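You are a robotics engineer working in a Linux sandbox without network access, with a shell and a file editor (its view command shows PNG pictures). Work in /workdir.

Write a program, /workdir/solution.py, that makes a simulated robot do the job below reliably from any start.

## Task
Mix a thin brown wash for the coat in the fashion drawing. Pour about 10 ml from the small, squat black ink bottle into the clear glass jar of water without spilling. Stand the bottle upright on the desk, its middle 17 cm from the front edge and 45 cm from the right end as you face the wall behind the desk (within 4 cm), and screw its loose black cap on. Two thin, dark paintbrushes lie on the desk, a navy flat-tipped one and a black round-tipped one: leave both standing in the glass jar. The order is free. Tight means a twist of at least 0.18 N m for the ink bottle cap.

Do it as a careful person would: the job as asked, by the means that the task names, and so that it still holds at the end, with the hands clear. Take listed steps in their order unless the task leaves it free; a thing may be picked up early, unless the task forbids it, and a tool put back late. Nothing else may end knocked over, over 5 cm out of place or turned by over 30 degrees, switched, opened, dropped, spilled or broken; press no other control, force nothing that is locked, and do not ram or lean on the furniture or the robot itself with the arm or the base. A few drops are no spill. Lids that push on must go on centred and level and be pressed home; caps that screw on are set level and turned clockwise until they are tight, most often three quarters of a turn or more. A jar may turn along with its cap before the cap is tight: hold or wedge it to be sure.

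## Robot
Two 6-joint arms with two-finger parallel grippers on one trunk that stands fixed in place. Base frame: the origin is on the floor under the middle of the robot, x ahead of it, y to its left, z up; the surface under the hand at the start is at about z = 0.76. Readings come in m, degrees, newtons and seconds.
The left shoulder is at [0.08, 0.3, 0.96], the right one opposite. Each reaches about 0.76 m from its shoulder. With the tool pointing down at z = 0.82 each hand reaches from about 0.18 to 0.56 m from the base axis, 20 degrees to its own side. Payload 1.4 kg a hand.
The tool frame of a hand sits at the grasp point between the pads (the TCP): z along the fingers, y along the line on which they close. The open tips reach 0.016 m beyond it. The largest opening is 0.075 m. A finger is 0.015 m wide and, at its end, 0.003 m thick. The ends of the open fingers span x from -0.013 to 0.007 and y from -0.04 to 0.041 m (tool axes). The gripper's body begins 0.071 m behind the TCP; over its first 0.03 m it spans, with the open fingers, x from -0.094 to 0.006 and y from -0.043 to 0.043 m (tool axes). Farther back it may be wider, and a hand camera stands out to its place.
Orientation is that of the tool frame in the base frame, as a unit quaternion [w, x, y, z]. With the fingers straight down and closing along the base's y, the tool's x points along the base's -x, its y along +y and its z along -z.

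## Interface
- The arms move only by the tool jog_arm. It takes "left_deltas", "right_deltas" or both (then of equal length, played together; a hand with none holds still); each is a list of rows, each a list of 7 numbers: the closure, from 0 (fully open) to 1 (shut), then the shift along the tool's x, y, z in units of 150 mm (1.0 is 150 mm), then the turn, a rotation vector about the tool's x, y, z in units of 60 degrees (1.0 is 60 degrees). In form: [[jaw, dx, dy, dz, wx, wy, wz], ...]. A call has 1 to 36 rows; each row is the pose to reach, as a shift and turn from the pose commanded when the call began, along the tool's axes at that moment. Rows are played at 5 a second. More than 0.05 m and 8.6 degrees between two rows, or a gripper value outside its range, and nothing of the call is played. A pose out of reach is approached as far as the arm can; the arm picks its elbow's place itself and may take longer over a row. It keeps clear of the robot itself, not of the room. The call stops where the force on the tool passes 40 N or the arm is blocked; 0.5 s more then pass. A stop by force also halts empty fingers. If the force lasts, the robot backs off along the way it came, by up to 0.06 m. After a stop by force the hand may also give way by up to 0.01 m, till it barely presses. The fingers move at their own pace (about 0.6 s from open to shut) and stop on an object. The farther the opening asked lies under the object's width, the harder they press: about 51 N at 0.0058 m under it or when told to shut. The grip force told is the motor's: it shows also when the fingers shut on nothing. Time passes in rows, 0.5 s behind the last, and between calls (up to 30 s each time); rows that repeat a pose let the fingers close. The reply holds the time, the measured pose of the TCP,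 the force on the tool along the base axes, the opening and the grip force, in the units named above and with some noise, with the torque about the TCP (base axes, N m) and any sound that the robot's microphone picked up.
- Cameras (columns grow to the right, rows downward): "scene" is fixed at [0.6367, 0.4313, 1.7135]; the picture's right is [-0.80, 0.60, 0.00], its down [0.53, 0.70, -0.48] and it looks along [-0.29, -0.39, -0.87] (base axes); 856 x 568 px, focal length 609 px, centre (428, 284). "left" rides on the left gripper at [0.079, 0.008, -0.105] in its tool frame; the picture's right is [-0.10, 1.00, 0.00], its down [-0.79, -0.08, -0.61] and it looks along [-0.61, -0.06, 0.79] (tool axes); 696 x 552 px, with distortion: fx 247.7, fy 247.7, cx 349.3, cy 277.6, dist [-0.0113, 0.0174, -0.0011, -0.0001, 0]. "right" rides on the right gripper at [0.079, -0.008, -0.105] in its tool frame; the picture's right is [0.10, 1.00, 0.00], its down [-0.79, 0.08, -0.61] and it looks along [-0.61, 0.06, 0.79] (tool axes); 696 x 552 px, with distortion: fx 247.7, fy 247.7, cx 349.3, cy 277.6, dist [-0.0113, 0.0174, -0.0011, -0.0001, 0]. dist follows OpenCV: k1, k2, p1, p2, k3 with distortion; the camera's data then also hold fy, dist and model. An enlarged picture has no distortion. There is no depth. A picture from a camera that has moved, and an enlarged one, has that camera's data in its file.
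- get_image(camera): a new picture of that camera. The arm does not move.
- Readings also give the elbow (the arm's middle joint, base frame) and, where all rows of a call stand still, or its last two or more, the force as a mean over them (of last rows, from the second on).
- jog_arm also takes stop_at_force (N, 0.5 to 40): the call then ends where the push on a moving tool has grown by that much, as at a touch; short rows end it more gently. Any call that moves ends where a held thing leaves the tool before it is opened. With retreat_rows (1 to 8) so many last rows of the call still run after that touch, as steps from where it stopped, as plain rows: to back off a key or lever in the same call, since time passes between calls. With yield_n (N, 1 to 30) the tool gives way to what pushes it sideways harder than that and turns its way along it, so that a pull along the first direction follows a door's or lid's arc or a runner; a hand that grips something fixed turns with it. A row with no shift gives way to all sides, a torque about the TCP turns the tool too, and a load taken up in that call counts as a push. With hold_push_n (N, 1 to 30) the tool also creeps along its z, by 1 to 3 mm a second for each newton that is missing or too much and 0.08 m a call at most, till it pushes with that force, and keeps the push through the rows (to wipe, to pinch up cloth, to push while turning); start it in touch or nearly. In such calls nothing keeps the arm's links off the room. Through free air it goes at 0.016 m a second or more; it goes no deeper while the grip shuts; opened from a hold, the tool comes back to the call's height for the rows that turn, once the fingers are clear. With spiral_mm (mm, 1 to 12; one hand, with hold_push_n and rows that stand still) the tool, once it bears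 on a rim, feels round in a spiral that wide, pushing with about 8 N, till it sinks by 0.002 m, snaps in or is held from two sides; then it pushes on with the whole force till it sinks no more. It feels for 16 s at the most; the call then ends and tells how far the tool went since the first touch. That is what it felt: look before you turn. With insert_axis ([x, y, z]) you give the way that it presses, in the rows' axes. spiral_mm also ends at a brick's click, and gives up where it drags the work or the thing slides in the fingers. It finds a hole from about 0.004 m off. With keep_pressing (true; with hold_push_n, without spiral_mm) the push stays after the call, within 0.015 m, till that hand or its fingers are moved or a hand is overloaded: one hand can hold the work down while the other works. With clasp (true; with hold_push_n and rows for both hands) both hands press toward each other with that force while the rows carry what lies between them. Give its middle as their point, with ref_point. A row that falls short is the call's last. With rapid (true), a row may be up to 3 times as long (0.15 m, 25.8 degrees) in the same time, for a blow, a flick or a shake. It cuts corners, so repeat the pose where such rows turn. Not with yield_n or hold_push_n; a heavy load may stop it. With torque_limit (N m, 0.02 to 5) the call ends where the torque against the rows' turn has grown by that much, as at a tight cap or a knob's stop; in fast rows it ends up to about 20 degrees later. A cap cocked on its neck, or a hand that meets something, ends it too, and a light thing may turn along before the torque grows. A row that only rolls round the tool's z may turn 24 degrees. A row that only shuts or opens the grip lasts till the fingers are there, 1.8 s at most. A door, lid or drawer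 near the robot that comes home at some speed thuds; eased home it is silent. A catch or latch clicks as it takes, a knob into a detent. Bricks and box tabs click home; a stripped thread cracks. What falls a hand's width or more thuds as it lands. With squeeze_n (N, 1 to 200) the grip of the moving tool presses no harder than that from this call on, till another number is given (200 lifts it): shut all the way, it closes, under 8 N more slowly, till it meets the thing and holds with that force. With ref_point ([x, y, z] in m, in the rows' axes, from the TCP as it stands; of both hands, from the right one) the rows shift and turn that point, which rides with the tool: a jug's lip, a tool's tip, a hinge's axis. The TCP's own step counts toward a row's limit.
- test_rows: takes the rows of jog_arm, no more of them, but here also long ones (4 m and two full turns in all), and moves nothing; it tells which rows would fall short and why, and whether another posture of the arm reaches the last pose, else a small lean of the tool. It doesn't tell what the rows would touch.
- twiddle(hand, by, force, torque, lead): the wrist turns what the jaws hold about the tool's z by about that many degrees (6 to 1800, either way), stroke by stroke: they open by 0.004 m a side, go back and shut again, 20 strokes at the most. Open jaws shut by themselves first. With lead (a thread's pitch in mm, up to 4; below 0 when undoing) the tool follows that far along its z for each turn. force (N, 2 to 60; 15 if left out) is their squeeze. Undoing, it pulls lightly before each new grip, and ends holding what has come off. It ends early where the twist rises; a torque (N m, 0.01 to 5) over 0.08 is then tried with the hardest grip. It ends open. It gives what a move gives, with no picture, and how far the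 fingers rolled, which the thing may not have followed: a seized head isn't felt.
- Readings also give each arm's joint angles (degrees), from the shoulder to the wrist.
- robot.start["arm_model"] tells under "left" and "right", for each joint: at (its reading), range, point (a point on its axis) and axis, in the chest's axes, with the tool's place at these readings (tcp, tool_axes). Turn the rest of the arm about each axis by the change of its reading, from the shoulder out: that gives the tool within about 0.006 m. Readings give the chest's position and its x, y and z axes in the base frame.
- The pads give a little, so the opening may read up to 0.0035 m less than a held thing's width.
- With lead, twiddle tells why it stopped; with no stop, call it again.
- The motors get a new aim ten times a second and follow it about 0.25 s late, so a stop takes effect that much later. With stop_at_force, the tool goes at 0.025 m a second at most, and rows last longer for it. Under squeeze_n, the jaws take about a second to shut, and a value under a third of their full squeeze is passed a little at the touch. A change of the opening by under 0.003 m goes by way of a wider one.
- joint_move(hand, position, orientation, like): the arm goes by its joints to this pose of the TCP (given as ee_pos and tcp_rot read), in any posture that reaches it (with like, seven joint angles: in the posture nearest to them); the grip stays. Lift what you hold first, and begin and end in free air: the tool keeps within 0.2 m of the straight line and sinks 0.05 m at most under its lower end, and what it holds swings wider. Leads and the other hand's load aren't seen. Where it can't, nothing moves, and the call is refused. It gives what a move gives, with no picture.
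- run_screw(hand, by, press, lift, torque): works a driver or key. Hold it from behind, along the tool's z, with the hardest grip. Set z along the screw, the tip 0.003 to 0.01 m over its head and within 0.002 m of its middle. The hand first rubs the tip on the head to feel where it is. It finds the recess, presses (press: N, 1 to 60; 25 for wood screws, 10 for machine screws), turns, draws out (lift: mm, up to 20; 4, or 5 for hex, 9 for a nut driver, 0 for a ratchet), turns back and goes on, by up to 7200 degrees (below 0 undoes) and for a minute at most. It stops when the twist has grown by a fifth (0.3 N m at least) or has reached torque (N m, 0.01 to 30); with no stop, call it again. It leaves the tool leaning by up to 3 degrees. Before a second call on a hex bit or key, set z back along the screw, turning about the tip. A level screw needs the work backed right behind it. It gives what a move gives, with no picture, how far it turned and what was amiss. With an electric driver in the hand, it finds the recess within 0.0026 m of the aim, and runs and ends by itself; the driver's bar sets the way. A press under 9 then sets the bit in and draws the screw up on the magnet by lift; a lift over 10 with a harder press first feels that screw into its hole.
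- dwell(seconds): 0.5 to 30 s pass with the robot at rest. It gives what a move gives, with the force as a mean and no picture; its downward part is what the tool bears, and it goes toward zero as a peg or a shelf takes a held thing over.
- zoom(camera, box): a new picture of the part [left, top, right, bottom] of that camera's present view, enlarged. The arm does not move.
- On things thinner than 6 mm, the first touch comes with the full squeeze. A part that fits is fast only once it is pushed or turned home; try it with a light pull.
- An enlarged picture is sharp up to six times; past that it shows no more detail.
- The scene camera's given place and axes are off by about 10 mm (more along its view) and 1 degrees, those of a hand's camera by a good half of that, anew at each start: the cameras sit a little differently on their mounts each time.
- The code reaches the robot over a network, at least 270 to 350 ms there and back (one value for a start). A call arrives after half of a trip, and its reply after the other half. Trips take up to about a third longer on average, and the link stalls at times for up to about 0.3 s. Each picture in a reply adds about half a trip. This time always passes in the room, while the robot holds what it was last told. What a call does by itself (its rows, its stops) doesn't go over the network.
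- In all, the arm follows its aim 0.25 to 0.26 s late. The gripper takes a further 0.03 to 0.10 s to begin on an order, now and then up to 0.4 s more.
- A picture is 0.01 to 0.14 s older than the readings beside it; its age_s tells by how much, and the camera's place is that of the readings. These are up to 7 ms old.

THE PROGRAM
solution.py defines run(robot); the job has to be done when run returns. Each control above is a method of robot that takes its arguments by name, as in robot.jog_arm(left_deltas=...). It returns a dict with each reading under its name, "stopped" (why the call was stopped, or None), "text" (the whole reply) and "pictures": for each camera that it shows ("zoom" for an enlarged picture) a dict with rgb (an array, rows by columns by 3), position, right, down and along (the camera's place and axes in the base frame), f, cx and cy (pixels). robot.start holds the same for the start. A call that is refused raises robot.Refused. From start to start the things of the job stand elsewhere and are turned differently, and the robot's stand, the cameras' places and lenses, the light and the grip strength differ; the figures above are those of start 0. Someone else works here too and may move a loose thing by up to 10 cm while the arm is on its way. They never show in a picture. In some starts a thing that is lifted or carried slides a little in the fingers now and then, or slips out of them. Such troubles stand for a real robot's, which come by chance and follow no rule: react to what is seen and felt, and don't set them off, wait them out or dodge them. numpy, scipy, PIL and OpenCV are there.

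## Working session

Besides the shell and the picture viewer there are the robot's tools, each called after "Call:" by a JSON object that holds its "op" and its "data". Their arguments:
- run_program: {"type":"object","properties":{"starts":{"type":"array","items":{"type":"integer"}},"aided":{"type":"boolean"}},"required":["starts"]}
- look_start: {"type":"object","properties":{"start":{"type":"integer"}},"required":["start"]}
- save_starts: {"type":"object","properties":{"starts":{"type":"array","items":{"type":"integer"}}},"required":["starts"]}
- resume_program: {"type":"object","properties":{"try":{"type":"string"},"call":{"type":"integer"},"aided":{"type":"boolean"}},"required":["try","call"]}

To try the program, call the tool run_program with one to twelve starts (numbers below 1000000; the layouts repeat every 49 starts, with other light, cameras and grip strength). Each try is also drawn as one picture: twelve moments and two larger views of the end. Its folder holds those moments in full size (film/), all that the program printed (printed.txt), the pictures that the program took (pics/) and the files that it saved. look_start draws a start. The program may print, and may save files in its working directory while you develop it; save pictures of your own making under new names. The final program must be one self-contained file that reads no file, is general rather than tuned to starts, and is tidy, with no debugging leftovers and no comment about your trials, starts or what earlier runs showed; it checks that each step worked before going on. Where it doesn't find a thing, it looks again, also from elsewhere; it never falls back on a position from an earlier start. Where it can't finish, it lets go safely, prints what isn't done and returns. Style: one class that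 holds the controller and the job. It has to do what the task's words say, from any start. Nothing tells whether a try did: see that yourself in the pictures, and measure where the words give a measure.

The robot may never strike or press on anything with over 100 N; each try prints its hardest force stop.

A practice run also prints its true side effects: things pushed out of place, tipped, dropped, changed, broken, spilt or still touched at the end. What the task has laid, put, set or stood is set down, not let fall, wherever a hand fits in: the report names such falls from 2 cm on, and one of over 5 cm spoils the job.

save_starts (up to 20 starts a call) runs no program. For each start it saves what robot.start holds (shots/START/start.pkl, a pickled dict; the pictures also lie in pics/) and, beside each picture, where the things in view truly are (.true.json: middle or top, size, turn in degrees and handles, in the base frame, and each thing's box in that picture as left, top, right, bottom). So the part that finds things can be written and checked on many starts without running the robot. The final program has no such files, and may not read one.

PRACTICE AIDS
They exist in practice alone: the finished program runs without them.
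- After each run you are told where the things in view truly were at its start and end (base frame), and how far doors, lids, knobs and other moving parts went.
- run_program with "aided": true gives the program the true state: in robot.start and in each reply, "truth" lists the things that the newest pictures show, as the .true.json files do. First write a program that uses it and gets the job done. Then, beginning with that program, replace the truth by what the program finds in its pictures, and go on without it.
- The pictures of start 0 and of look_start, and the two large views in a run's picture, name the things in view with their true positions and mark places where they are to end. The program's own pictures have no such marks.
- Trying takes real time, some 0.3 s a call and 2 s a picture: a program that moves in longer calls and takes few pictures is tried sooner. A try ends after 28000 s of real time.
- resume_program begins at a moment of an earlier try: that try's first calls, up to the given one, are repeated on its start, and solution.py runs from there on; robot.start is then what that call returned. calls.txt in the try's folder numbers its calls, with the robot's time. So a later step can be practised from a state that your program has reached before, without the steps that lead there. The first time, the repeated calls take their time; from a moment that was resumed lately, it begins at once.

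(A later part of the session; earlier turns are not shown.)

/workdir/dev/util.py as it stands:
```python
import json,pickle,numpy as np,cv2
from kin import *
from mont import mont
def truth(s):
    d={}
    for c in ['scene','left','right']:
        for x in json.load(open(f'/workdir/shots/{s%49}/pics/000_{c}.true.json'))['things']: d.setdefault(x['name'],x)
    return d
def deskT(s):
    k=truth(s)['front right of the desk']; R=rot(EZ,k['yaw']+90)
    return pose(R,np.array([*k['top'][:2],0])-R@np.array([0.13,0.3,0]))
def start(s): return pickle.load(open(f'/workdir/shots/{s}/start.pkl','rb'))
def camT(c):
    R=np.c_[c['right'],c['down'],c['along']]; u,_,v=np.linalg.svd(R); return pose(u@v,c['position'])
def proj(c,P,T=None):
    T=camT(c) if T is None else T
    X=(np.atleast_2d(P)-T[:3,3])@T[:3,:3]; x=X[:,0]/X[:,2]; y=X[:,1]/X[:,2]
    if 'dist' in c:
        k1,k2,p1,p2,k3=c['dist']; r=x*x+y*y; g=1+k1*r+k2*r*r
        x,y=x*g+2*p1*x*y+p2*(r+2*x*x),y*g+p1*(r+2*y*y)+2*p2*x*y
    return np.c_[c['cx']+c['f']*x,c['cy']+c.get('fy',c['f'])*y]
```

```bash
cd /workdir && cat src/30_vision.py src/40_find.py
```

```text
# ---------------------------------------------------------------- pictures

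def make_view(picture, T=None):
    """A picture with its lens and pose, and with its colours sorted."""
    if T is None:
        u, _, v = np.linalg.svd(np.c_[picture['right'], picture['down'], picture['along']])
        T = pose(u @ v, picture['position'])
    rgb = np.asarray(picture['rgb'])
    log = np.log(cv2.GaussianBlur(rgb.astype(np.float32), (0, 0), 0.8) + 4)
    red, yellow = log[..., 0] - log[..., 1], log[..., 1] - log[..., 2]
    desk = (red > 0.1) & (red < 0.56) & (yellow > 0.54) & (log[..., 0] > 4.1)
    grey = rgb.astype(np.float32) @ np.float32([0.35, 0.5, 0.15]) + 5
    bright = grey / desk_level(grey, desk, np.percentile(grey, 70))
    pale = 1 - yellow / desk_level(yellow, desk, 0.75)
    return SimpleNamespace(
        rgb=rgb, T=T, f=picture['f'], centre=np.array([picture['cx'], picture['cy']]) - 0.5,
        dist=np.asarray(picture.get('dist', np.zeros(5)), float), hand=None, clear=np.ones(rgb.shape[:2], bool),
        desk=desk, light=np.log(grey), bright=bright, dark=np.clip((0.8 - bright) / 0.5, 0, 1), red=red,
        pale=pale, watery=np.clip(pale / 0.24, 0, 1) * np.clip((0.8 - pale) / 0.15, 0, 1) * (bright > 0.5))


def desk_level(image, desk, default):
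    """The value that an image has on the bare desk around each pixel."""
    usual = np.median(image[desk]) if desk.mean() > 0.01 else default
    mask = desk.astype(np.float32)
    total, count = (cv2.GaussianBlur(cv2.resize(a, None, fx=0.125, fy=0.125, interpolation=cv2.INTER_AREA), (0, 0), 5)
                    for a in (image * mask, mask))
    return cv2.resize((total + 0.03 * usual) / (count + 0.03), image.shape[::-1])


def project(view, points):
    """Pixels of points in the base frame; far outside the picture for points that it cannot show."""
    X = (np.asarray(points, float) - view.T[:3, 3]) @ view.T[:3, :3]
    z = np.maximum(X[..., 2], 1e-4)
    x, y = X[..., 0] / z, X[..., 1] / z
    r = np.minimum(x * x + y * y, 4.0)
    k1, k2, p1, p2, _ = view.dist
    g = 1 + k1 * r + k2 * r * r
    uv = np.stack([x * g + 2 * p1 * x * y + p2 * (r + 2 * x * x), y * g + p1 * (r + 2 * y * y) + 2 * p2 * x * y], -1)
    return np.where((r < 4.0)[..., None], view.centre + view.f * uv, -9999.0)


def rays(view, uv):
    """Directions, in the camera's frame, through pixels."""
    n = (np.asarray(uv, float).reshape(-1, 1, 2) - view.centre) / view.f
    n = cv2.undistortPoints(n, np.eye(3), view.dist).reshape(-1, 2)
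    return np.c_[n, np.ones(len(n))]


def hit(T, directions, height=0.0):
    """Where a camera's rays meet a level plane."""
    d = directions @ T[:3, :3].T
    return T[:3, 3] + d * ((DESK + height - T[2, 3]) / d[:, 2])[:, None]


def sample(image, uv, outside=0.0):
    """An image's values at pixels of any shape."""
    flat = np.asarray(uv, np.float32).reshape(-1, 2)
    padded = np.zeros((-(-len(flat) // 1024) * 1024, 2), np.float32)
    padded[:len(flat)] = flat
    values = cv2.remap(np.asarray(image, np.float32), padded.reshape(-1, 1024, 2), None, cv2.INTER_LINEAR,
                       borderValue=(outside,) * 4)
    return values.reshape((-1,) + image.shape[2:])[:len(flat)].reshape(uv.shape[:-1] + image.shape[2:])


def make_plan(low, high, step):
    """A top-down grid on the desk's plane."""
    x, y = np.meshgrid(np.arange(low[0], high[0], step), np.arange(low[1], high[1], step), indexing='ij')
    return SimpleNamespace(low=np.array(low[:2], float), step=step, points=on_desk(np.stack([x, y], -1)))


def search_plan(desk, step, near=None):
    """A grid whose cells are marked where a thing can be within reach, or near a given place."""
    low, high = ((0.0, -0.85), (0.9, 0.85)) if near is None else (near[:2] - 0.24, near[:2] + 0.24)
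    plan = make_plan(low, high, step)
    x, y, _ = np.moveaxis(apply(inv(desk), plan.points), -1, 0)
    far = np.min([np.linalg.norm((plan.points - shoulder(hand))[..., :2], axis=-1) for hand in SIDE], axis=0)
    plan.allowed = (x > 0.005) & (x < 0.54) & (y > 0.02) & (far < 0.82)
    if near is not None:
        plan.allowed &= np.linalg.norm((plan.points - near)[..., :2], axis=-1) < 0.17
    return plan


def footprint(view, points):
    """The size of a pixel on the desk."""
    d = points - view.T[:3, 3]
    far = np.linalg.norm(d, axis=-1)
    return far / view.f * np.maximum(d @ view.T[:3, 2] / far, 0) ** 1.5 / np.sqrt(np.abs(d[..., 2]) / far)


def blur_within(image, mask, sigma):
    mask = mask.astype(np.float32)
    return cv2.GaussianBlur(image * mask, (0, 0), sigma) / np.maximum(cv2.GaussianBlur(mask, (0, 0), sigma), 1e-4)


def grain(view, plan):
    """The fine pattern of the bare desk from above, and where the view shows it."""
    uv = project(view, plan.points)
    bare = cv2.erode((view.desk & view.clear).astype(np.uint8), np.ones((5, 5), np.uint8))
    mask = (sample(bare, uv) > 0.99) & (footprint(view, plan.points) < 0.003)
    light = sample(view.light, uv)
    pattern = blur_within(light, mask, 0.0012 / plan.step) - blur_within(light, mask, 0.005 / plan.step)
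    return np.clip(pattern, -0.025, 0.025) * mask, mask


def match_patches(pattern, mask, reference, half, reach, stride):
    """Pairs of cells at which patches of one pattern recur in another."""
    pairs = []
    filled = cv2.blur(mask.astype(np.float32), (2 * half + 1,) * 2)
    for i, j in zip(*grid(np.arange(half, mask.shape[0] - half, stride), np.arange(half, mask.shape[1] - half, stride))):
        if filled[i, j] < 0.7:
            continue
        i0, j0 = max(i - half - reach, 0), max(j - half - reach, 0)
        window = reference[i0:i + half + reach + 1, j0:j + half + reach + 1]
        if np.count_nonzero(window) < 0.3 * window.size:
            continue
        r = cv2.matchTemplate(window + 1e-4, pattern[i - half:i + half + 1, j - half:j + half + 1], cv2.TM_CCORR_NORMED)
        a, b = np.unravel_index(r.argmax(), r.shape)
        if r[a, b] > 0.3 and 0 < a < r.shape[0] - 1 and 0 < b < r.shape[1] - 1:
            da = (r[a - 1, b] - r[a + 1, b]) / (2 * (r[a - 1, b] - 2 * r[a, b] + r[a + 1, b]) - 1e-9)
            db = (r[a, b - 1] - r[a, b + 1]) / (2 * (r[a, b - 1] - 2 * r[a, b] + r[a, b + 1]) - 1e-9)
            pairs.append((i, j, i0 + half + a + da, j0 + half + b + db))
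    return np.array(pairs).reshape(-1, 4)


def nudged(T, x):
    """A pose turned about its own origin by x[:3] degrees and shifted by x[3:] millimetres."""
    return pose(turned(x[:3]) @ T[:3, :3], T[:3, 3] + np.asarray(x[3:]) / 1000)


def fit_camera(T, directions, points):
    """The camera pose near T whose rays meet the desk at the points, the misses in mm, and the fit's sharpness."""
    for _ in range(4):
        trials = np.array([(hit(nudged(T, x), directions) - points)[:, :2].ravel() * 1000
                           for x in np.r_[np.zeros((1, 6)), 0.01 * np.eye(6)]])
        weight = 1 / np.sqrt(1 + (trials[0] / max(2 * np.median(np.abs(trials[0])), 0.4)) ** 2)
        J = (trials[1:] - trials[0]).T / 0.01 * weight[:, None]
        T = nudged(T, -np.linalg.solve(J.T @ J + 1e-3 * np.eye(6), J.T @ (trials[0] * weight)))
    return T, (hit(T, directions) - points)[:, :2].ravel() * 1000, J.T @ J


def locate(view, plan, reference, rough):
    """Moves a view to the pose at which it matches the desk's grain; gives the matches, or None."""
    begun = view.T
    stages = ((22, 75, 30, 0.005),) * rough + ((20, 14, 20, 0.002), (16, 4, 14, 0.0012))
    for half, reach, stride, tolerance in stages:
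        pairs = match_patches(*grain(view, plan), reference, half, reach, stride)
        seen, true = plan.low + pairs[:, :2] * plan.step, plan.low + pairs[:, 2:] * plan.step
        good = cv2.findHomography(seen, true, cv2.RANSAC, tolerance, maxIters=4000)[1] if len(pairs) >= 10 else None
        if good is None or good.sum() < 9:
            view.T = begun
            return None
        good = good.ravel() > 0
        directions, points = (on_desk(seen[good]) - view.T[:3, 3]) @ view.T[:3, :3], on_desk(true[good])
        view.T, _, sharpness = fit_camera(view.T, directions, points)
    if len(points) < 30:
        view.T = begun
        return None
    keep = np.linspace(0, len(points) - 1, min(len(points), 150)).astype(int)
    spread = np.sqrt(np.diag(np.linalg.inv(sharpness + 1e-3 * np.eye(6)))) * 0.8
    return SimpleNamespace(directions=directions[keep], points=points[keep], spread=spread)


def finger_tips(views, hand):
    """Rays to the tips of the open fingers, which stay dark while the desk passes behind them."""
    view = SimpleNamespace(**{**vars(views[0]), 'T': camera_mount(hand)})
    light = np.percentile([v.light - np.median(v.light[v.desk]) for v in views], 75, axis=0)
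    light = cv2.resize(np.exp(light).astype(np.float32), None, fx=4, fy=4, interpolation=cv2.INTER_CUBIC)
    tips = []
    for u, v in project(view, FINGER_TIPS):
        left, top = int(4 * (u - 45)), int(4 * (v - 45))
        part = light[top:top + 400, left:left + 360]
        dark = part < (np.percentile(part, 3) + np.median(part[:40])) / 2
        labels, count = ndimage.label(dark)
        sizes = ndimage.sum(dark, labels, np.arange(1, count + 1))
        rows, columns = np.nonzero(labels == 1 + np.argmax(sizes))
        near = rows <= rows.min() + 4
        tips.append(((left + columns[near].mean() + 0.5) / 4 - 0.5, (top + rows.min()) / 4 - 0.5))
    return rays(view, tips)


# ---------------------------------------------------------------- finding things

def find_desk(views):
    """The desk's frame (front right corner, x toward the wall, y to the left), and whether the right end was seen."""
    plan = make_plan((-0.5, -1.3), (1.5, 1.0), 0.005)
    bare, shown = np.zeros(plan.points.shape[:2]), np.zeros(plan.points.shape[:2])
    for view in views:
        uv = project(view, plan.points)
        weight = (footprint(view, plan.points) < 0.008) / (footprint(view, plan.points) + 0.002)
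        bare += weight * sample(view.desk, uv)
        shown += weight * sample(view.clear & (view.desk | (view.light > np.median(view.light[view.desk]) - 0.8)), uv)
    desk = ndimage.binary_opening(bare > np.maximum(0.5 * shown, 1), iterations=3)
    labels, count = ndimage.label(desk)
    desk = np.isin(labels, 1 + np.nonzero(ndimage.sum(desk, labels, np.arange(1, count + 1)) > 200)[0])
    beyond = (shown > 1) & (bare < 0.2 * shown)
    rim = plan.points[ndimage.binary_dilation(beyond, iterations=2) & desk & ~ndimage.binary_erosion(desk)][:, :2]
    inside = plan.points[desk][::3, :2]
    if len(inside) < 500:
        raise RuntimeError('the desk is not in view')

    def edge(normal):
        offset = np.percentile(inside @ normal, 0.3)
        along = rim @ normal
        on = np.abs(along - offset) < 0.008
        return on.sum(), np.median(along[on]) - 0.8 * plan.step if on.any() else offset, rim[on]

    def support(angle):
        count, offset, _ = edge(rot(EZ, angle)[:2, 0])
        return (count + 0.5 * edge(rot(EZ, angle)[:2, 1])[0]) * (offset > 0.05)

    angle = max(np.arange(-62, 62, 0.5), key=support)
    front = edge(rot(EZ, angle)[:2, 0])[2] @ rot(EZ, angle)[:2, :2]
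    angle -= np.degrees(np.polyfit(front[:, 1], front[:, 0], 1)[0])
    R = rot(EZ, angle)
    count, right, _ = edge(R[:2, 1])
    return pose(R, R @ (edge(R[:2, 0])[1], right, 0)), count > 20
```

```bash
cd /workdir && cat src/42_things.py dev/t8.py dev/ld.py
```

```text
def pixel_size(view, points):
    return np.linalg.norm(points - view.T[:3, 3], axis=-1) / view.f


def shown(view, points, posts=()):
    """Whether a view shows points: within the picture, not behind an arm and not behind one of the posts."""
    seen = sample(view.clear, project(view, points)) > 0.99
    for centre, radius, top in posts:
        ray = view.T[:3, 3] - points
        share = ((centre - points)[..., :2] * ray[..., :2]).sum(-1) / (ray[..., :2] ** 2).sum(-1)
        share = np.clip(share, 0, np.maximum((top - points[..., 2]) / np.maximum(ray[..., 2], 1e-3), 0))
        seen &= np.linalg.norm((points + share[..., None] * ray - centre)[..., :2], axis=-1) > radius
    return seen


def from_above(views, plan, height, names, posts=()):
    """The views' images on a level plane, averaged by their sharpness there, and where any view shows it."""
    points = plan.points + height * EZ
    total, count = np.zeros((len(names),) + points.shape[:2], np.float32), np.zeros(points.shape[:2], np.float32)
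    for view in views:
        inside = np.argwhere(sample(view.clear, project(view, points[::8, ::8])) > 0)
        if not len(inside):
            continue
        part = tuple(slice(max(8 * a - 8, 0), 8 * b + 9) for a, b in zip(inside.min(0), inside.max(0)))
        p = points[part]
        steep = unit(view.T[:3, 3] - p)[..., 2]
        weight = shown(view, p, posts) * (steep > 0.3) * steep ** 2 / (footprint(view, p) * 1000 + 0.7) ** 2
        uv = project(view, p)
        count[part] += weight
        for image, name in zip(total, names):
            image[part] += weight * sample(getattr(view, name), uv)
    return *(total / np.maximum(count, 1e-6)), count > 0.01


def ring_mean(image, known, plan, inner, outer):
    """Means over a ring around each cell; zero where too little of the ring is known."""
    cells = np.arange(-int(outer / plan.step), int(outer / plan.step) + 1) * plan.step
    radius = np.hypot(cells[:, None], cells)
    kernel = ((radius >= inner) & (radius <= outer)).astype(np.float32)
    total, count = (cv2.filter2D(a.astype(np.float32), -1, kernel / kernel.sum(), borderType=cv2.BORDER_CONSTANT)
                    for a in (image * known, known))
    return total / np.maximum(count, 0.75)


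def peaks(score, plan, least, count=4):
    tops = np.argwhere((score == ndimage.maximum_filter(score, int(0.04 / plan.step))) & (score > least) & plan.allowed)
    return [plan.points[i, j] for i, j in sorted(tops, key=lambda cell: -score[tuple(cell)])[:count]]


def outline(view, T, profile):
    """Points on the outline of a turned shape at T, and the directions that lead out of it across the view."""
    eye = apply(inv(T), view.T[:3, 3])
    out = unit(np.diff(profile, axis=0)[:, ::-1] * (1, -1))
    around = rot(EZ, np.arange(0, 360, 6.0))[:, :, 0]
    facing = out[:, :1] * (around @ eye - profile[:-1, :1]) + out[:, 1:] * (eye[2] - profile[:-1, 1:]) > 0
    convex = out[:-1, 0] * out[1:, 1] - out[:-1, 1] * out[1:, 0] > 0
    i, j = np.nonzero((facing[:-1] != facing[1:]) & convex[:, None])
    parts = [(profile[i + 1], out[i] + out[i + 1], around[j], np.cross(EZ, around[j]))]
    for a, b, n in zip(profile, profile[1:], out):
        cosine = (n @ a - n[1] * eye[2]) / (n[0] * np.hypot(*eye[:2]) + 1e-12)
        for side in (-1, 1) if abs(cosine) < 1 else ():
            way = rot(EZ, heading_of(eye) + side * np.degrees(np.arccos(cosine)))[:, 0]
            places = np.linspace(a, b, 3 + int(np.linalg.norm(b - a) / 0.0013))[1:-1]
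            parts.append((places, *(np.tile(v, (len(places), 1)) for v in (n, way, (b - a)[0] * way + (b - a)[1] * EZ))))
    place, normal, way, tangent = (np.concatenate(column) for column in zip(*parts))
    points = place[:, :1] * way + place[:, 1:] * EZ
    across = unit(np.cross(points - eye, tangent))
    across *= np.sign((across * (normal[:, :1] * way + normal[:, 1:] * EZ)).sum(1))[:, None]
    return apply(T, points), across @ T[:3, :3].T


def edges(view, image, points, across, reach, least):
    """How far along the given directions an image falls most steeply; NaN where it falls by less than least."""
    pixel = np.median(pixel_size(view, points))
    step = max(pixel / 2, reach / 30, 0.00012)
    n = int(reach / step) + 1
    uv = project(view, points[:, None] + np.arange(-n - 4, n + 5)[:, None] * step * across[:, None])
    values = sample(image, uv)
    fall = -ndimage.gaussian_filter1d(values, 1.3, order=1)[:, 3:-3]
    k = 1 + np.argmax(fall[:, 1:-1] * (1 - 0.4 * np.linspace(-1, 1, 2 * n + 1) ** 2), axis=1)
    rows = np.arange(len(k))
    a, b, c = (fall[rows, k + d] for d in (-1, 0, 1))
    offset = (k - n - 1 + np.clip((a - c) / np.minimum(2 * (a - 2 * b + c), -1e-9), -0.5, 0.5)) * step
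    visible = sample(view.clear, uv)[rows[:, None], k[:, None] + np.arange(7)].min(1) > 0.99
    return np.where(visible & (values[rows, k] - values[rows, k + 6] > least), offset, np.nan), visible, pixel


def fit_shape(views, T, profile, spread, reach, image='dark', least=0.3):
    """Moves a turned shape onto its outline in the views, by turns and shifts along its own axes whose likely
    sizes are spread (degrees, mm). Gives its pose and the share of the visible outline that was found."""
    spread, moved, found, total = np.maximum(spread, 1e-4), np.zeros(6), 0, 0
    for scale in (1, 0.6, 0.35, 0.2, 0.2):
        rows, found, total = [], 0, 0
        for view in views:
            points, across = outline(view, T, profile)
            if shown(view, points).sum() < 6:
                continue
            offset, visible, pixel = edges(view, getattr(view, image), points, across, max(reach * scale, 0.0012), least)
            good, noise = ~np.isnan(offset), np.hypot(0.25, 500 * pixel)
            local, way = apply(inv(T), points[good]) * 1000, across[good] @ T[:3, :3]
            rows.append(np.c_[np.radians(np.cross(local, way)), way, offset[good] * 1000] / noise)
            found += (np.abs(offset[good]) < 0.0006 + 0.5 * pixel).sum() / noise
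            total += visible.sum() / noise
        if sum(map(len, rows)) < 12:
            return T, 0.0
        rows, x = np.concatenate(rows), np.zeros(6)
        for _ in range(8):
            miss = rows[:, 6] - rows[:, :6] @ x
            weight = 0.2 / (1 + (miss / max(1.5 * np.median(np.abs(miss)), 0.7)) ** 2) ** 2
            J = rows[:, :6] * weight[:, None]
            x = np.linalg.solve(J.T @ rows[:, :6] + np.diag(spread ** -2.0), J.T @ rows[:, 6] - moved / spread ** 2)
        T, moved = T @ pose(turned(x[:3]), x[3:] / 1000), moved + x
    return T, found / total


def best_shape(views, places, profile, spread, reach, needed, **options):
    fits = [fit_shape(views, pose(p=place), profile, spread, reach, **options) for place in places]
    T, support = max(fits, key=lambda fit: fit[1], default=(None, 0))
    return T[:3, 3] if support > needed else None


def find_bottle(views, plan, posts=()):
    """The foot of the ink bottle: a black dome with desk around it."""
    dark, desk, known = from_above(views, plan, 0.028, ('dark', 'desk'), posts)
    score = np.minimum(ring_mean(dark, known, plan, 0, 0.014), ring_mean(dark, known, plan, 0.014, 0.02))
    score *= 1 - ring_mean(dark, known, plan, 0.028, 0.038)
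    score *= np.minimum(ring_mean(desk, known, plan, 0.032, 0.05) / 0.35, 1)
    return best_shape(views, peaks(score, plan, 0.45), BOTTLE, (0, 0, 0, 10, 10, 0), 0.007, 0.5)


def find_cap(views, plan, posts=()):
    """The foot of the cap: a low black ring."""
    dark, desk, known = from_above(views, plan, 0.007, ('dark', 'desk'), posts)
    score = ring_mean(dark, known, plan, 0.006, 0.0125) * (1 - ring_mean(dark, known, plan, 0.017, 0.023))
    score *= np.minimum(ring_mean(desk, known, plan, 0.018, 0.032) / 0.3, 1)
    return best_shape(views, peaks(score, plan, 0.42), CAP, (0, 0, 0, 10, 10, 0), 0.005, 0.45)


def find_jar(views, plan, level=None):
    """The middle of the water's surface, which is greyer than the desk seen through the glass around it."""
    places = []
    for height in (0.045, 0.06, 0.075) if level is None else (level - DESK,):
        watery, desk, known = from_above(views, plan, height, ('watery', 'desk'))
        score = ring_mean(watery, known, plan, 0, 0.034) * (1 - ring_mean(watery, known, plan, 0.043, 0.065))
        score *= np.minimum(ring_mean(desk, known, plan, 0.05, 0.08) / 0.35, 1)
        places += [place + height * EZ for place in peaks(score, plan, 0.3, 3)]
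    surface = np.array([(0, -0.0001), (WATER_RADIUS, -0.0001), (WATER_RADIUS, 0), (0, 0)])
    return best_shape(views, places, surface, (0, 0, 0, 10, 10, 10 if level is None else 0.5), 0.012, 0.35,
                      image='pale', least=0.06)


def rod(begin, end):
    return np.array([(0, begin), (BRUSH_RADIUS, begin), (BRUSH_RADIUS, end), (0, end)])


def lying(point, direction):
    """The frame of a brush that lies on the desk: z along it, x up."""
    direction = unit(direction * (1, 1, 0))
    return pose(np.c_[EZ, np.cross(direction, EZ), direction], on_desk(point, BRUSH_RADIUS))


def rod_pattern(views, T, along, posts=()):
    """Along a frame's z: the brightness of a thin rod's core and of its sides against the background, its
    blueness, and where that is known."""
    points = apply(T, along[:, None] * EZ)
    offsets = np.array([-7, -6, -3.2, -0.8, 0, 0.8, 3.2, 6, 7]) / 1000
    total, count = np.zeros((2, len(along), len(offsets))), np.zeros(len(along))
    for view in views:
        across = np.cross(T[:3, 2], unit(points - view.T[:3, 3]))
        strip = points[:, None] + offsets[:, None] * unit(across)[:, None]
        bright, pale = (sample(image, project(view, strip)) for image in (view.bright, view.pale))
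        behind = np.minimum(bright[:, :2].mean(1), bright[:, -2:].mean(1))
        weight = shown(view, strip, posts).all(1) * (behind > 0.5) * np.linalg.norm(across, axis=1)
        weight = weight / (pixel_size(view, points) * 1000 + 0.4) ** 3
        total += weight[:, None] * np.array([bright / np.clip(behind, 0.5, 1)[:, None], pale])
        count += weight
    bright, pale = total / np.maximum(count, 1e-9)[:, None]
    return bright[:, 3:6].mean(1), bright[:, [2, 6]].mean(1), pale[:, 3:6].mean(1), count > 0.02


def match_brush(views, T, name, reach, posts=()):
    """Slides a brush's pattern along a frame's z. Gives the frame at the bristles' tip and how well it fits."""
    ferrule, handle, end, length = BRUSHES[name]
    along = np.arange(-reach - 0.02, reach + length + 0.02, 0.001)
    core, sides, blue, known = rod_pattern(views, T, along, posts)
    s = np.arange(-0.02, length + 0.0195, 0.001)
    expected = np.select([s < 0, s < ferrule, s < handle, s < end], [1, 0.75, 0.58, 0.3], 1.0)
    core, sides, blue, known = (np.lib.stride_tricks.sliding_window_view(a, len(s)) for a in (core, sides, blue, known))
    gain = (known * (0.06 - np.minimum((np.minimum(core, 1) - expected) ** 2, 0.25))).sum(1) / 0.06 / len(s)
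    k = np.argmax(gain)
    shaft = known[k] & (expected == 0.3)
    if shaft.sum() < 30:
        return T, -1.0
    thick = np.median(sides[k][shaft]) < 0.62
    odd = np.median(blue[k][shaft]) - (1.15 if name == 'navy brush' else 0.85)
    return T @ pose(p=(along[k] + 0.02) * EZ), gain[k] - thick - np.clip(abs(odd) - 0.15, 0, 0.3)


def find_brushes(views, plan, names, posts=()):
    """The frames of brushes on the desk, by name: thin dark rods with a paler ferrule at the bristles' end."""
    bright, known = from_above(views, plan, BRUSH_RADIUS, ('bright',), posts)
    bright = np.where(known, np.minimum(bright, 1), 0).astype(np.float32)
    around = cv2.morphologyEx(bright, cv2.MORPH_CLOSE, cv2.getStructuringElement(cv2.MORPH_ELLIPSE, (11, 11)))
    thin = ((bright < 0.68 * around) & (around > 0.65) & known & plan.allowed).astype(np.uint8)
    segments = cv2.HoughLinesP(thin, 1, np.pi / 360, 35, minLineLength=45, maxLineGap=6)
    ends = [plan.points[s[1::2], s[0::2]] for s in ([] if segments is None else segments.reshape(-1, 4))]
    lines, fits = [], []
    for a, b in sorted(ends, key=lambda pair: -np.linalg.norm(pair[0] - pair[1])):
        if len(lines) > 24 or any(np.all(np.abs(apply(inv(T), [a, b])[:, 1:]) < (0.005, 0.16)) for T in lines):
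            continue
        half = np.linalg.norm(b - a) / 2
        T = fit_shape(views, lying((a + b) / 2, b - a), rod(-half, half), (4, 0, 0, 0, 4, 0), 0.004, least=0.2)[0]
        lines.append(T)
        for name in names:
            for way in (T[:3, 2], -T[:3, 2]):
                fits.append((name, *match_brush(views, lying(T[:3, 3] - 0.1 * way, way), name, 0.1, posts), len(lines)))
    found, taken = {}, set()
    for name, T, score, line in sorted(fits, key=lambda fit: -fit[2]):
        if score > 0.3 and name not in found and line not in taken:
            found[name] = fit_shape(views, T, rod(*BRUSHES[name][1:3]), (2, 0, 0, 0, 2, 0), 0.002, least=0.2)[0]
            taken.add(line)
    return found
from ld import *
import core,time
mb=core.match_brush
def match_brush(*a,**k):
    r=mb(*a,**k); LOG.append((r[1],a[2][0],r[0][:3,3])); return r
core.match_brush=match_brush
for s in SURVEYS:
    job,ex=survey(s); t=truth(s); views=ex['tiles']+ex['views']; E,ok=find_desk([ex['whole']]+views); G=E@inv(deskT(s))
    t0=time.time(); LOG=[]
    jar=find_jar(views,search_plan(E,0.002)); c=on_desk(apply(G,np.array(t['jar of clean water']['centre'])))
    print(s,'jar',None if jar is None else np.round((jar-c)*1000,1),end=' ')
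    f=find_brushes(views,search_plan(E,0.001),list(BRUSHES),[(on_desk(jar),0.043,jar[2]+0.003)])
    for n,m in (('navy flat brush','navy brush'),('black round brush','black brush')):
        c=apply(G,np.array(t[n]['centre'])); a=rot(EZ,t[n]['yaw']-90)[:,0]@G[:3,:3].T
        if m in f: print(m,np.round((apply(f[m],np.array((0,0,BRUSHES[m][3]/2)))-c)*1000,1),'%.1f'%wrap(heading_of(f[m][:3,2])-heading_of(a)),end=' ')
    print(' %.1fs'%(time.time()-t0), ' '.join('%s%.2f(%.2f,%.2f)'%(n,x,*p[:2]) for x,n,p in sorted(LOG,key=lambda r:-r[0])[:7]))
import sys,pickle; sys.path.insert(0,'/workdir/dev')
import numpy as np, cv2
from util import start,deskT,truth,mont
from core import *
np.set_printoptions(precision=2,suppress=True,linewidth=200)
exec(open('/workdir/dev/devbase.py').read())
def load(path): return Dev.restore(None,path)
def qs(r,hand):
    j,s=r[hand+'_joint angles'],SIDE[hand]
    return np.array([-s*j[0],j[1],j[3],j[4],-s*(j[5]-90),-s*j[6]])
SURVEYS={0:'007',9:'007',2:'012',15:'012',19:'012',24:'012',32:'012',35:'012',43:'012',47:'012'}
def survey(s): return load(f'/workdir/runs/{SURVEYS[s]}_start{s}/survey.pkl')
def crop(v,c,half,size=240,marks=None):
    uv=project(v,c); k=size/2/(v.f*half/max((c-v.T[:3,3])@v.T[:3,2],0.02))
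    M=np.array([[k,0,size/2-k*uv[0]],[0,k,size/2-k*uv[1]]]); im=cv2.warpAffine(v.rgb[...,::-1].copy(),M,(size,size),flags=cv2.INTER_CUBIC)
    if marks is not None:
        for p in marks: cv2.circle(im,tuple(int(x) for x in np.clip((p-uv)*k+size/2,-99,9999)),1,(0,255,0),-1)
    return im
def seeing(views,c,n=5):
    return sorted([v for v in views if np.all((project(v,c)>20)&(project(v,c)<np.array(v.rgb.shape[1::-1])-20)) and sample(v.clear,project(v,c[None]))[0]>0.5],key=lambda v:np.linalg.norm(v.T[:3,3]-c)/v.f)[:n]
def gauge(s,ex):
    E,ok=find_desk([ex['whole']]+ex['tiles']+ex['views']); return shifted(E,E[:3,:3]@(0,0.0025,0))@inv(deskT(s))
_truth=truth
def truth(s):
    t=_truth(s); D=deskT(s); yaw=turn_of(D[:3,:3])[2]
    for n,c,a in (('ink bottle cap',(0.414,0.642,0.766),-90),('navy flat brush',(0.069,0.67,0.763),-90),('black round brush',(0.23,0.87,0.763),90),
                  ('navy fine liner',(0.406,0.61,0.765),-48),('charcoal pencil',(0.428,0.568,0.764),-37)):
        t.setdefault(n,dict(centre=apply(D,np.array(c)),yaw=a+yaw))
    return t
def fatten(v):
    for k,x in vars(make_view(dict(rgb=v.rgb,f=v.f,cx=0,cy=0),v.T)).items():
        if k not in ('centre','dist','clear','hand','T'): setattr(v,k,x)
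def gauge(s,ex):
    E,ok=find_desk([ex['whole']]+ex['tiles']+ex['views']); return E@inv(deskT(s))
```

```bash
cd /workdir && cat src/50_control.py src/60_survey.py
```

```text
class InkWash:
    """The controller and the job."""

    def __init__(self, robot):
        self.robot = robot
        self.now = robot.start
        self.errors = {hand: ERROR_MEAN.copy() for hand in SIDE}
        self.aim = {hand: self.joints(hand) for hand in SIDE}    # the commanded joint angles
        self.adrift = {hand: True for hand in SIDE}          # whether they are only guessed
        self.lead = {hand: np.zeros(6) for hand in SIDE}     # how far the aim runs ahead against friction
        self.slack = {hand: 0.0 for hand in SIDE}
        self.jaw = {hand: OPEN for hand in SIDE}
        self.load = {hand: np.zeros((0, 4)) for hand in SIDE}    # what a hand carries, as balls
        self.random = np.random.default_rng(0)
        self.lenses = robot.start['pictures']
        self.scene = make_view(self.lenses['scene']).T
        self.plan = make_plan((0.1, -0.66), (0.88, 0.66), 0.001)
        self.reference = None
        self.fixes = []                                      # hand pictures that were located on the desk
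        self.tips = {}
        self.desk = None
        self.posts = {}                                      # upright obstacles: centre, radius, top
        self.floor = DESK + 0.13                             # nothing goes lower until the desk is known

    # ------------------------------------------------------------ where the arms are

    def call(self, name, **arguments):
        reply = getattr(self.robot, name)(**arguments)
        if 'left_ee_pos' in reply:
            self.now = reply
        return reply

    def joints(self, hand):
        """The joint readings, sharpened with the finer reading of the TCP."""
        j, s = self.now[hand + '_joint angles'], SIDE[hand]
        q = np.array([-s * j[0], j[1], j[3], j[4], -s * (j[5] - 90), -s * j[6]])
        p = forward(hand, q + np.r_[np.zeros((1, 6)), 0.01 * np.eye(6)])[:, :3, 3]
        J = (p[1:] - p[0]).T / 0.01
        return q + J.T @ np.linalg.solve(J @ J.T + 0.003 ** 2 * np.eye(3), self.now[hand + '_ee_pos'] - p[0])

    def opening(self, hand):
        return self.now[hand + '_opening']

    @staticmethod
    def foot(hand, errors):
        return pose(p=errors[15:] / 1000) @ pivot(turned(errors[12:15]), shoulder(hand))

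    def true_chain(self, hand, q, errors=None, slack=None):
        errors = self.errors[hand] if errors is None else errors
        slack = self.slack[hand] if slack is None else slack
        q = q + errors[:6] + sag(hand, q) + np.multiply.outer(slack, np.eye(6)[0])
        foot = self.foot(hand, errors)
        return [foot @ frame for frame in chain(hand, q)]

    def tcp(self, hand):
        return self.true_chain(hand, self.joints(hand))[-1]

    def mount(self, hand, errors=None):
        errors = self.errors[hand] if errors is None else errors
        return camera_mount(hand) @ pose(turned(errors[6:9]), errors[9:12] / 1000)

    def solve(self, hand, T):
        """The joint readings at which the TCP truly is at T."""
        q = inverse(hand, inv(self.foot(hand, self.errors[hand])) @ T)
        return q - self.errors[hand][:6] - sag(hand, q) - self.slack[hand] * np.eye(6)[0]

    # ------------------------------------------------------------ free room

    def balls(self, hand, q, opening=None, loaded=True):
        """Centres and radii of balls that cover an arm, its hand and its load."""
        frames = self.true_chain(hand, q)
        own = hand_balls(hand, self.opening(hand) if opening is None else opening)
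        own = np.r_[own, self.load[hand]] if loaded else own
        arm = np.stack([apply(frames[link], centre) for link, centre, _ in ARM_BALLS], -2)
        return (np.concatenate([apply(frames[-1], own[:, :3]), arm], -2),
                np.r_[own[:, 3], [radius for _, _, radius in ARM_BALLS]])

    def room(self, hand, q, opening=None, ignore=(), loaded=True, other=None):
        """The least distance from an arm to anything, for each set of joint angles; 'desk', 'other' and the
        names of posts may be ignored."""
        q = np.atleast_2d(q)
        result = np.full(len(q), -1.0)
        others, other_radii = self.balls(OTHER[hand], self.joints(OTHER[hand]) if other is None else other)
        for chunk in np.array_split(np.nonzero(joint_room(q) > 0)[0], 1 + len(q) // 400):
            if not len(chunk):
                continue
            p, radius = self.balls(hand, q[chunk], opening, loaded)
            d = np.minimum(box_distance(p, (-0.11, -0.41, 0.82), (0.125, 0.41, 0.9)) - 0.01,
                           post_distance(p, (0, 0), 0.04, 2.0))
            d = np.minimum(d, post_distance(p, (0, 0), 0.1, 0.9))
            elbow = chain(hand, q[chunk])[2][:, None, :3, 3] - shoulder(hand)
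            own = p[:, :-len(ARM_BALLS)] - shoulder(hand)
            share = np.clip((own * elbow).sum(-1) / (elbow * elbow).sum(-1), -0.3, 1)[..., None]
            d[:, :-len(ARM_BALLS)] = np.minimum(d[:, :-len(ARM_BALLS)], np.linalg.norm(own - share * elbow, axis=-1) - 0.065)
            if 'desk' not in ignore:
                d = np.minimum(d, p[..., 2] - self.floor)
            if self.desk is not None:
                local = apply(inv(self.desk), p)
                for low, high in KEEP_OUT:
                    d = np.minimum(d, box_distance(local, low, high))
            for name, (centre, post_radius, top) in self.posts.items():
                if name not in ignore:
                    d = np.minimum(d, post_distance(p, centre, post_radius, top))
            d = (d - radius).min(-1)
            if 'other' not in ignore:
                close = np.nonzero(box_distance(p, others.min(0), others.max(0)).min(-1) < 0.13)[0]
                for k in close:
                    gaps = cdist(p[k], others) - radius[:, None] - other_radii
                    d[k] = min(d[k], gaps.min() - 0.005)
            result[chunk] = d
        return result

    @staticmethod
    def joint_line(a, b):
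        return np.linspace(a, b, 2 + int(np.abs(b - a).max() / 1.5))

    def line(self, hand, A, B):
        steps = max(np.linalg.norm(B[:3, 3] - A[:3, 3]) / 0.005, np.linalg.norm(turn_of(B[:3, :3] @ A[:3, :3].T)) / 2)
        return self.solve(hand, between(A, B, 1 + int(steps)))

    def passable(self, hand, path, margin, ignore=()):
        """Whether a path keeps the margin; near its ends it may come as close as they are."""
        if joint_room(path).min() <= 0 or np.abs(np.diff(path, axis=0)).max() > 12:
            return False
        room = self.room(hand, path, ignore=ignore)
        run = np.r_[0, np.cumsum(np.linalg.norm(np.diff(forward(hand, path)[:, :3, 3], axis=0), axis=1))]
        need = np.minimum(room[0] + 0.15 * run, room[-1] + 0.15 * (run[-1] - run)) - 0.002
        return bool(np.all(room >= np.minimum(margin, need)))

    def route(self, hand, goal, level=False, margin=0.025):
        """A free path to the goal's joint angles. A level one turns the load only about the vertical."""
        begin = self.joints(hand)
        A, B = self.true_chain(hand, begin)[-1], self.true_chain(hand, goal)[-1]

        def join(stops):
            if level:
                poses = self.true_chain(hand, np.array(stops))[-1]
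                return np.concatenate([self.line(hand, a, b) for a, b in zip(poses, poses[1:])])
            return np.concatenate([self.joint_line(a, b) for a, b in zip(stops, stops[1:])])

        def raised(T, q, height, inward):
            to_foot = unit((shoulder(hand) - T[:3, 3]) * (1, 1, 0))
            up = self.solve(hand, shifted(T, max(height - T[2, 3], 0) * EZ + inward * to_foot))
            return up if joint_room(up) > 0 else q

        def options():
            yield []
            for height in DESK + np.array([0.08, 0.12, 0.16, 0.2, 0.25]):
                for inward in (0, 0.04):
                    yield [raised(A, begin, height, inward), raised(B, goal, height, inward)]
            for _ in range(250):
                height, inward = DESK + self.random.uniform(0.03, 0.24, 2), self.random.uniform(0, 0.08, 2)
                first, last = raised(A, begin, height[0], inward[0]), raised(B, goal, height[1], inward[1])
                if level:
                    middle = between(*self.true_chain(hand, np.array([first, last]))[-1], 2)[1]
                    middle = self.solve(hand, shifted(middle, self.random.normal(0, (0.08, 0.08, 0.03))))
                else:
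                    middle = (first + last) / 2 + self.random.normal(0, (15, 15, 15, 25, 20, 30))
                if joint_room(middle) > 0:
                    yield [first, middle, last]

        for need in (margin, margin / 2, margin / 5):
            for stops in options():
                path = join([begin, *stops, goal])
                if self.passable(hand, path, need):
                    return path
        return None

    # ------------------------------------------------------------ moving

    def send(self, hand, aims, jaws=None, **options):
        """Plays commanded joint angles as rows."""
        steps = inv(forward(hand, self.aim[hand])) @ forward(hand, np.array(aims))
        jaws = np.full(len(steps), self.jaw[hand]) if jaws is None else jaws
        rows = np.c_[1 - np.clip(jaws, 0, OPEN) / OPEN, steps[:, :3, 3] / 0.15, turn_of(steps[:, :3, :3]) / 60]
        before = self.joints(hand)
        reply = self.call('jog_arm', **{hand + '_deltas': rows.tolist()}, **options)
        self.jaw[hand], self.aim[hand] = jaws[-1], np.array(aims[-1])
        self.lead[hand] = self.aim[hand] - self.joints(hand)
        passed = np.r_[before[0], np.array(aims)[2:-4, 0], self.joints(hand)[0]]
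        for step in np.diff(passed):
            self.slack[hand] = float(np.clip(self.slack[hand] - step, -SLACK, SLACK))
        if reply['stopped'] or np.abs(self.lead[hand]).max() > 4:
            self.aim[hand] = self.joints(hand)
            self.lead[hand] = np.zeros(6)
            self.adrift[hand] = True
        return reply

    def anchor(self, hand):
        """Makes the commanded pose known again, by commanding the present one outright."""
        q = self.joints(hand)
        T = forward(hand, q)
        x, y, z, w = Rotation.from_matrix(T[:3, :3]).as_quat()
        try:
            self.call('joint_move', hand=hand, position=T[:3, 3].tolist(), orientation=[w, x, y, z])
        except self.robot.Refused:
            pass
        self.aim[hand], self.lead[hand], self.adrift[hand] = q, q - self.joints(hand), False

    def follow(self, hand, path, speed=1.0, **options):
        """Runs along a path of joint angles, easing in and out and leading each joint by its friction."""
        if self.adrift[hand]:
            self.anchor(hand)
        T = forward(hand, path)
        run = np.maximum(np.linalg.norm(np.diff(T[:, :3, 3], axis=0), axis=1) / 0.032,
                         np.linalg.norm(turn_of(T[1:, :3, :3] @ inv(T[:-1])[:, :3, :3]), axis=1) / 6.5)
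        run = np.r_[0, np.cumsum(np.maximum(run, np.abs(np.diff(path, axis=0)).max(1) / 8) + 1e-6)] / speed
        count = int(np.ceil(run[-1])) + 2
        pace = np.minimum(np.minimum(np.arange(1, count + 1), np.arange(count, 0, -1)) / 2.0, 1)
        marks = np.cumsum(pace) / pace.sum() * run[-1]
        stops = np.stack([np.interp(marks, run, path[:, j]) for j in range(6)], -1)
        lead, last, aims = self.lead[hand].copy(), path[0].copy(), []
        for q in stops:
            moved = np.abs(q - last) > 0.08
            way = np.sign(q - last)
            kept = np.clip(lead * way, 0.5 * FRICTION, 1.3 * FRICTION)
            lead = np.where(moved, way * np.where(lead * way > 0, kept, 0.75 * FRICTION), lead)
            last = np.where(moved, q, last)
            aims.append(np.clip(q + lead, LIMITS[:, 0] - 3, LIMITS[:, 1]))
        for part in np.array_split(np.array(aims), 1 + (len(aims) - 1) // 36):
            reply = self.send(hand, part, **options)
            if self.adrift[hand]:
                return reply['stopped'] or 'it fell short'
        return None

    def settle(self, hand, T, tolerance=0.0008, point=np.zeros(3)):
        """Creeps against the joints' friction till a point of the tool is where the pose T has it."""
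        for _ in range(7):
            q = self.joints(hand)
            true = self.true_chain(hand, q + np.r_[np.zeros((1, 6)), 0.01 * np.eye(6)])[-1]
            miss = apply(T, point) - apply(true[0], point)
            twist = turn_of(T[:3, :3] @ true[0, :3, :3].T)
            if np.linalg.norm(miss) < tolerance and np.linalg.norm(twist) < 1000 * tolerance:
                break
            J = np.c_[(apply(true[1:], point) - apply(true[0], point)) * 1000,
                      turn_of(true[1:, :3, :3] @ true[0, :3, :3].T) * 0.7].T / 0.01
            lead = self.lead[hand]
            cost = np.full(6, 0.3)
            for _ in range(3):
                step = np.linalg.solve(J.T @ J + np.diag(cost), J.T @ np.r_[miss * 1000, twist * 0.7])
                cost = np.where(step * lead < 0, np.maximum(cost, 2.5), cost)
            way = np.sign(step)
            lead = np.where(np.abs(step) > 0.04, way * np.maximum(lead * way + 0.03, 0.7 * FRICTION) + step, lead)
            lead = np.clip(lead, -1.5 - 2 * FRICTION, 1.5 + 2 * FRICTION)
            if self.send(hand, [np.clip(q + lead, LIMITS[:, 0] - 3, LIMITS[:, 1])])['stopped']:
                break
        return np.linalg.norm(apply(T, point) - apply(self.tcp(hand), point))

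    def travel(self, hand, goal, level=False, speed=1.0, margin=0.025):
        """Goes through free room to joint angles or to a pose."""
        goal = self.solve(hand, goal) if np.ndim(goal) == 2 else goal
        path = self.route(hand, goal, level, margin) if joint_room(goal) > 0 else None
        if path is None:
            raise RuntimeError(f'the {hand} hand finds no free way')
        stopped = self.follow(hand, path, speed)
        if stopped:
            raise RuntimeError(f'the {hand} hand was stopped: {stopped}')

    def slide(self, hand, T, speed=0.4, tolerance=None, point=np.zeros(3), **options):
        """Goes straight to a pose nearby; tells why it was stopped, if it was."""
        path = self.line(hand, self.tcp(hand), T)
        if np.isnan(path).any():
            goal = self.solve(hand, T)
            if np.isnan(goal).any():
                raise RuntimeError(f'the {hand} hand cannot reach that far')
            path = self.joint_line(self.joints(hand), goal)
        stopped = self.follow(hand, np.clip(path, LIMITS[:, 0] - 3, LIMITS[:, 1]), speed, **options)
        if tolerance and not stopped:
            self.settle(hand, T, tolerance, point)
        return stopped

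    def grip(self, hand, opening, force=200, rows=3):
        """Opens or shuts the fingers where they are; gives the opening reached."""
        self.send(hand, [self.aim[hand]] * rows, np.full(rows, opening), squeeze_n=force)
        return self.opening(hand)

    # ------------------------------------------------------------ looking

    def mask_arms(self, view, hands=SIDE):
        """Marks the pixels that the arms may cover."""
        covered = np.zeros(view.clear.shape, np.uint8)
        for hand in hands:
            centres, radii = self.balls(hand, self.joints(hand))
            depths = (centres - view.T[:3, 3]) @ view.T[:3, 2]
            for uv, radius, depth in zip(project(view, centres), radii, depths):
                if depth > 0.02 and uv[0] > -9000:
                    size = int(view.f * (radius + 0.012) / depth * 1.15)
                    cv2.circle(covered, (int(uv[0]), int(uv[1])), size, 1, -1)
        view.clear &= covered == 0

    def mask_own_hand(self, view, hand):
        """Marks the pixels that the camera's own gripper covers."""
        local = SimpleNamespace(**{**vars(view), 'T': self.mount(hand)})
        fingers = finger_points(self.opening(hand))
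        body = np.stack(grid((-0.1, -0.04, 0.008), (-0.07, 0, 0.07), (-0.06, -0.09, -0.105)), -1)
        covered = np.zeros(view.clear.shape, np.uint8)
        for part in (fingers[fingers[:, 1] < 0], fingers[fingers[:, 1] > 0], body):
            uv = project(local, part) if len(part) else np.zeros((0, 2))
            if np.any(uv[:, 0] > -9000):
                cv2.fillConvexPoly(covered, cv2.convexHull(uv[uv[:, 0] > -9000].astype(np.int32)), 1)
        size = 2 * int(view.f / 90) + 1
        view.clear &= cv2.dilate(covered, np.ones((size, size), np.uint8)) == 0

    def zoom(self, camera, T, points, least):
        """An enlarged picture around points, at least so many pixels of the whole view wide."""
        whole = make_view(self.lenses[camera], T)
        uv = project(whole, np.atleast_2d(points))
        uv = uv[uv[:, 0] > -9000]
        size = np.array(whole.rgb.shape[1::-1])
        if not len(uv):
            return None
        low, high = np.clip(uv.min(0), 0, size), np.clip(uv.max(0), 0, size)
        if np.any(uv.max(0) < 8) or np.any(uv.min(0) > size - 8):
            return None
        half = size / 2 * min(max(((high - low) / size).max(), least / size[0]), 1)
        middle = np.clip((low + high) / 2, half, size - half)
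        box = [int(v) for v in np.r_[middle - half, middle + half]]
        view = make_view(self.call('zoom', camera=camera, box=box)['pictures']['zoom'], T)
        view.hand = camera if camera in SIDE else None
        self.mask_arms(view, [hand for hand in SIDE if hand != camera])
        if view.hand:
            self.mask_own_hand(view, camera)
        return view

    def look(self, hand, fix=True, rough=False):
        """A picture of a hand's camera. Where it shows enough of the desk, it adds to the arm's calibration."""
        picture = self.call('get_image', camera=hand)['pictures'][hand]
        view = make_view(picture, self.tcp(hand) @ self.mount(hand))
        view.hand, view.q, view.slack = hand, self.joints(hand), self.slack[hand]
        self.mask_arms(view, [OTHER[hand]])
        self.mask_own_hand(view, hand)
        view.match = locate(view, self.plan, self.reference, rough) if fix else None
        if view.match is not None:
            self.fixes.append(view)
            if not rough:
                self.fit_arms()
        return view

    def scene_tiles(self):
        """The desk within reach, as enlarged pictures of the scene camera."""
        tiles = []
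        for x, y in zip(*grid((0.3, 0.66), (-0.42, 0.0, 0.42))):
            corners = on_desk(np.stack(grid((x - 0.19, x + 0.19), (y - 0.22, y + 0.22)), -1))
            tiles.append(self.zoom('scene', self.scene, corners, 140))
        return [tile for tile in tiles if tile is not None]

    def draw_reference(self, tiles):
        total, count = 0, 0
        for tile in tiles:
            tile.T = self.scene
            pattern, mask = grain(tile, self.plan)
            total, count = total + pattern, count + mask
        self.reference = (total / np.maximum(count, 1)).astype(np.float32)

    # ------------------------------------------------------------ calibration

    def arm_misfit(self, hand, errors, views, carry=lambda T: T):
        """How far an arm with these errors is from explaining its pictures, in standard deviations."""
        misfit = [(errors - ERROR_MEAN) / ERROR_SPREAD]
        mount = self.mount(hand, errors)
        if views:
            q, slack = np.array([v.q for v in views]), np.array([v.slack for v in views])
            model = self.true_chain(hand, q, errors, slack)[-1] @ mount
            seen = carry(np.array([v.T for v in views]))
            off = np.c_[turn_of(seen[:, :3, :3] @ inv(model)[:, :3, :3]), (seen - model)[:, :3, 3] * 1000]
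            misfit.append((off / np.hypot([v.match.spread for v in views], (0.08,) * 3 + (0.35,) * 3)).ravel())
        if hand in self.tips:
            tips = apply(inv(mount), FINGER_TIPS)
            misfit.append((tips / tips[:, 2:] - self.tips[hand])[:, :2].ravel() / 0.003)
        return np.concatenate(misfit)

    def fit_arms(self):
        for hand in SIDE:
            views = [view for view in self.fixes if view.hand == hand]
            self.errors[hand] = least_squares(lambda errors: self.arm_misfit(hand, errors, views), self.errors[hand],
                                              loss='soft_l1', f_scale=2, x_scale=ERROR_SPREAD, max_nfev=8).x

    def calibrate(self):
        """Finds the scene camera's true pose and the errors of both arms from the located pictures."""
        seen = [(view.match.points - self.scene[:3, 3]) @ self.scene[:3, :3] for view in self.fixes]

        def refit(tilt):
            scene = nudged(self.scene, np.r_[tilt, 0, 0, 0, 0])
            return scene, [fit_camera(v.T, v.match.directions, hit(scene, s)) for v, s in zip(self.fixes, seen)]

        tilt = least_squares(lambda t: np.concatenate([fit[1] for fit in refit(t - 1)[1]] + [(t - 1) * 0.3]),
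                             np.ones(2), loss='soft_l1', f_scale=0.4, diff_step=0.02, max_nfev=8).x - 1
        self.scene, fits = refit(tilt)
        for view, fit in zip(self.fixes, fits):
            view.T = fit[0]
        centre = on_desk(self.scene[:3, 3])

        def carried(x, T):
            R = rot(EZ, x[2])
            return pose(R @ T[..., :3, :3],
                        centre + (1 + x[3] / 1000) * (T[..., :3, 3] - centre) @ R.T + np.r_[x[:2], 0] / 1000)

        def misfit(x):
            return np.concatenate([x[:4] / (12, 12, 1.2, 20)] + [
                self.arm_misfit(hand, errors, [v for v in self.fixes if v.hand == hand], lambda T: carried(x, T))
                for hand, errors in zip(SIDE, np.split(x[4:], 2))])

        x = least_squares(misfit, np.r_[np.zeros(4), ERROR_MEAN, ERROR_MEAN], max_nfev=15).x
        x = least_squares(misfit, x, loss='soft_l1', f_scale=2, max_nfev=15).x
        self.errors = dict(zip(SIDE, np.split(x[4:], 2)))
        self.scene = carried(x, self.scene)
        for view in self.fixes:
            view.T = carried(x, view.T)

    def park(self, hand):
        """Draws an arm back to its own side, out of the cameras' way."""
        self.travel(hand, np.array([SIDE[hand] * 58, -5, 112, 38, 0, 0.0]))

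    def survey_postures(self, hand, count):
        """Varied postures from which a hand's camera sees much of the desk's grain."""
        n = 2500
        place = np.c_[self.random.uniform((0.22, -0.6), (0.68, 0.6), (n, 2)), self.random.uniform(0.92, 1.0, n)]
        heading = heading_of(place - shoulder(hand)) + self.random.uniform(-90, 90, n)
        R = leaning(heading, self.random.uniform(0, 60, n)) @ rot(EZ, self.random.uniform(-180, 180, n))
        q = self.solve(hand, pose(R, place))
        q = q[(joint_room(q) > 6) & (q[:, 2] > 48) & (q[:, 2] < 140) & (q[:, 1] > -30)]
        q = q[self.room(hand, q) > 0.03]
        known = ndimage.uniform_filter((self.reference != 0).astype(np.float32), 31)
        through = np.c_[np.stack(grid(np.linspace(-1.1, 1.1, 9), np.linspace(-1.0, -0.15, 5)), -1), np.ones(45)]
        share = []
        for T in self.true_chain(hand, q)[-1] @ self.mount(hand):
            points = hit(T, through)
            near = ((through @ T[:3, :3].T)[:, 2] < 0) & (np.linalg.norm(points - T[:3, 3], axis=1) < 0.5)
            share.append(np.mean(near * sample(known, ((points[:, :2] - self.plan.low) / self.plan.step)[:, ::-1])))
        share = np.array(share)
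        if not len(q):
            return []
        q = q[share >= min(0.45, np.sort(share)[::-1][:40][-1])]
        scale = np.array([18, 18, 25, 25, 18, 55])
        chosen = [np.argmin(np.linalg.norm((q - np.median(q, 0)) / scale, axis=1))]
        while len(chosen) < min(count, len(q)):
            chosen.append(np.argmax(cdist(q / scale, q[chosen] / scale).min(1)))
        left, order = list(q[chosen]), [self.joints(hand)]
        while left:
            order.append(left.pop(int(np.argmin([np.abs(p - order[-1]).max() for p in left]))))
        return order[1:]

    def survey(self):
        """Finds the desk, calibrates the cameras and the arms, and gives the pictures taken."""
        first = make_view(self.lenses['scene'])
        self.desk = find_desk([first])[0]
        for hand in SIDE:
            self.anchor(hand)
            self.slide(hand, shifted(self.tcp(hand), 0.035 * EZ), speed=0.6)
            self.park(hand)
        whole = make_view(self.call('get_image', camera='scene')['pictures']['scene'], self.scene)
        self.desk = find_desk([first, whole])[0]
        tiles = self.scene_tiles()
        self.draw_reference(tiles)
        views = []
        for hand in SIDE:
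            for count in (7, 6):
                for q in self.survey_postures(hand, count):
                    path = self.route(hand, q)
                    if path is not None and not self.follow(hand, path):
                        self.call('dwell', seconds=0.5)
                        views.append(self.look(hand, rough=True))
                if sum(view.hand == hand for view in self.fixes) >= 5:
                    break
            else:
                raise RuntimeError(f'the {hand} camera does not recognise the desk')
            self.tips[hand] = finger_tips([view for view in self.fixes if view.hand == hand], hand)
            self.park(hand)
        self.calibrate()
        self.draw_reference(tiles)
        whole.T = self.scene
        return whole, tiles, [view for view in views if view.match is not None]
```

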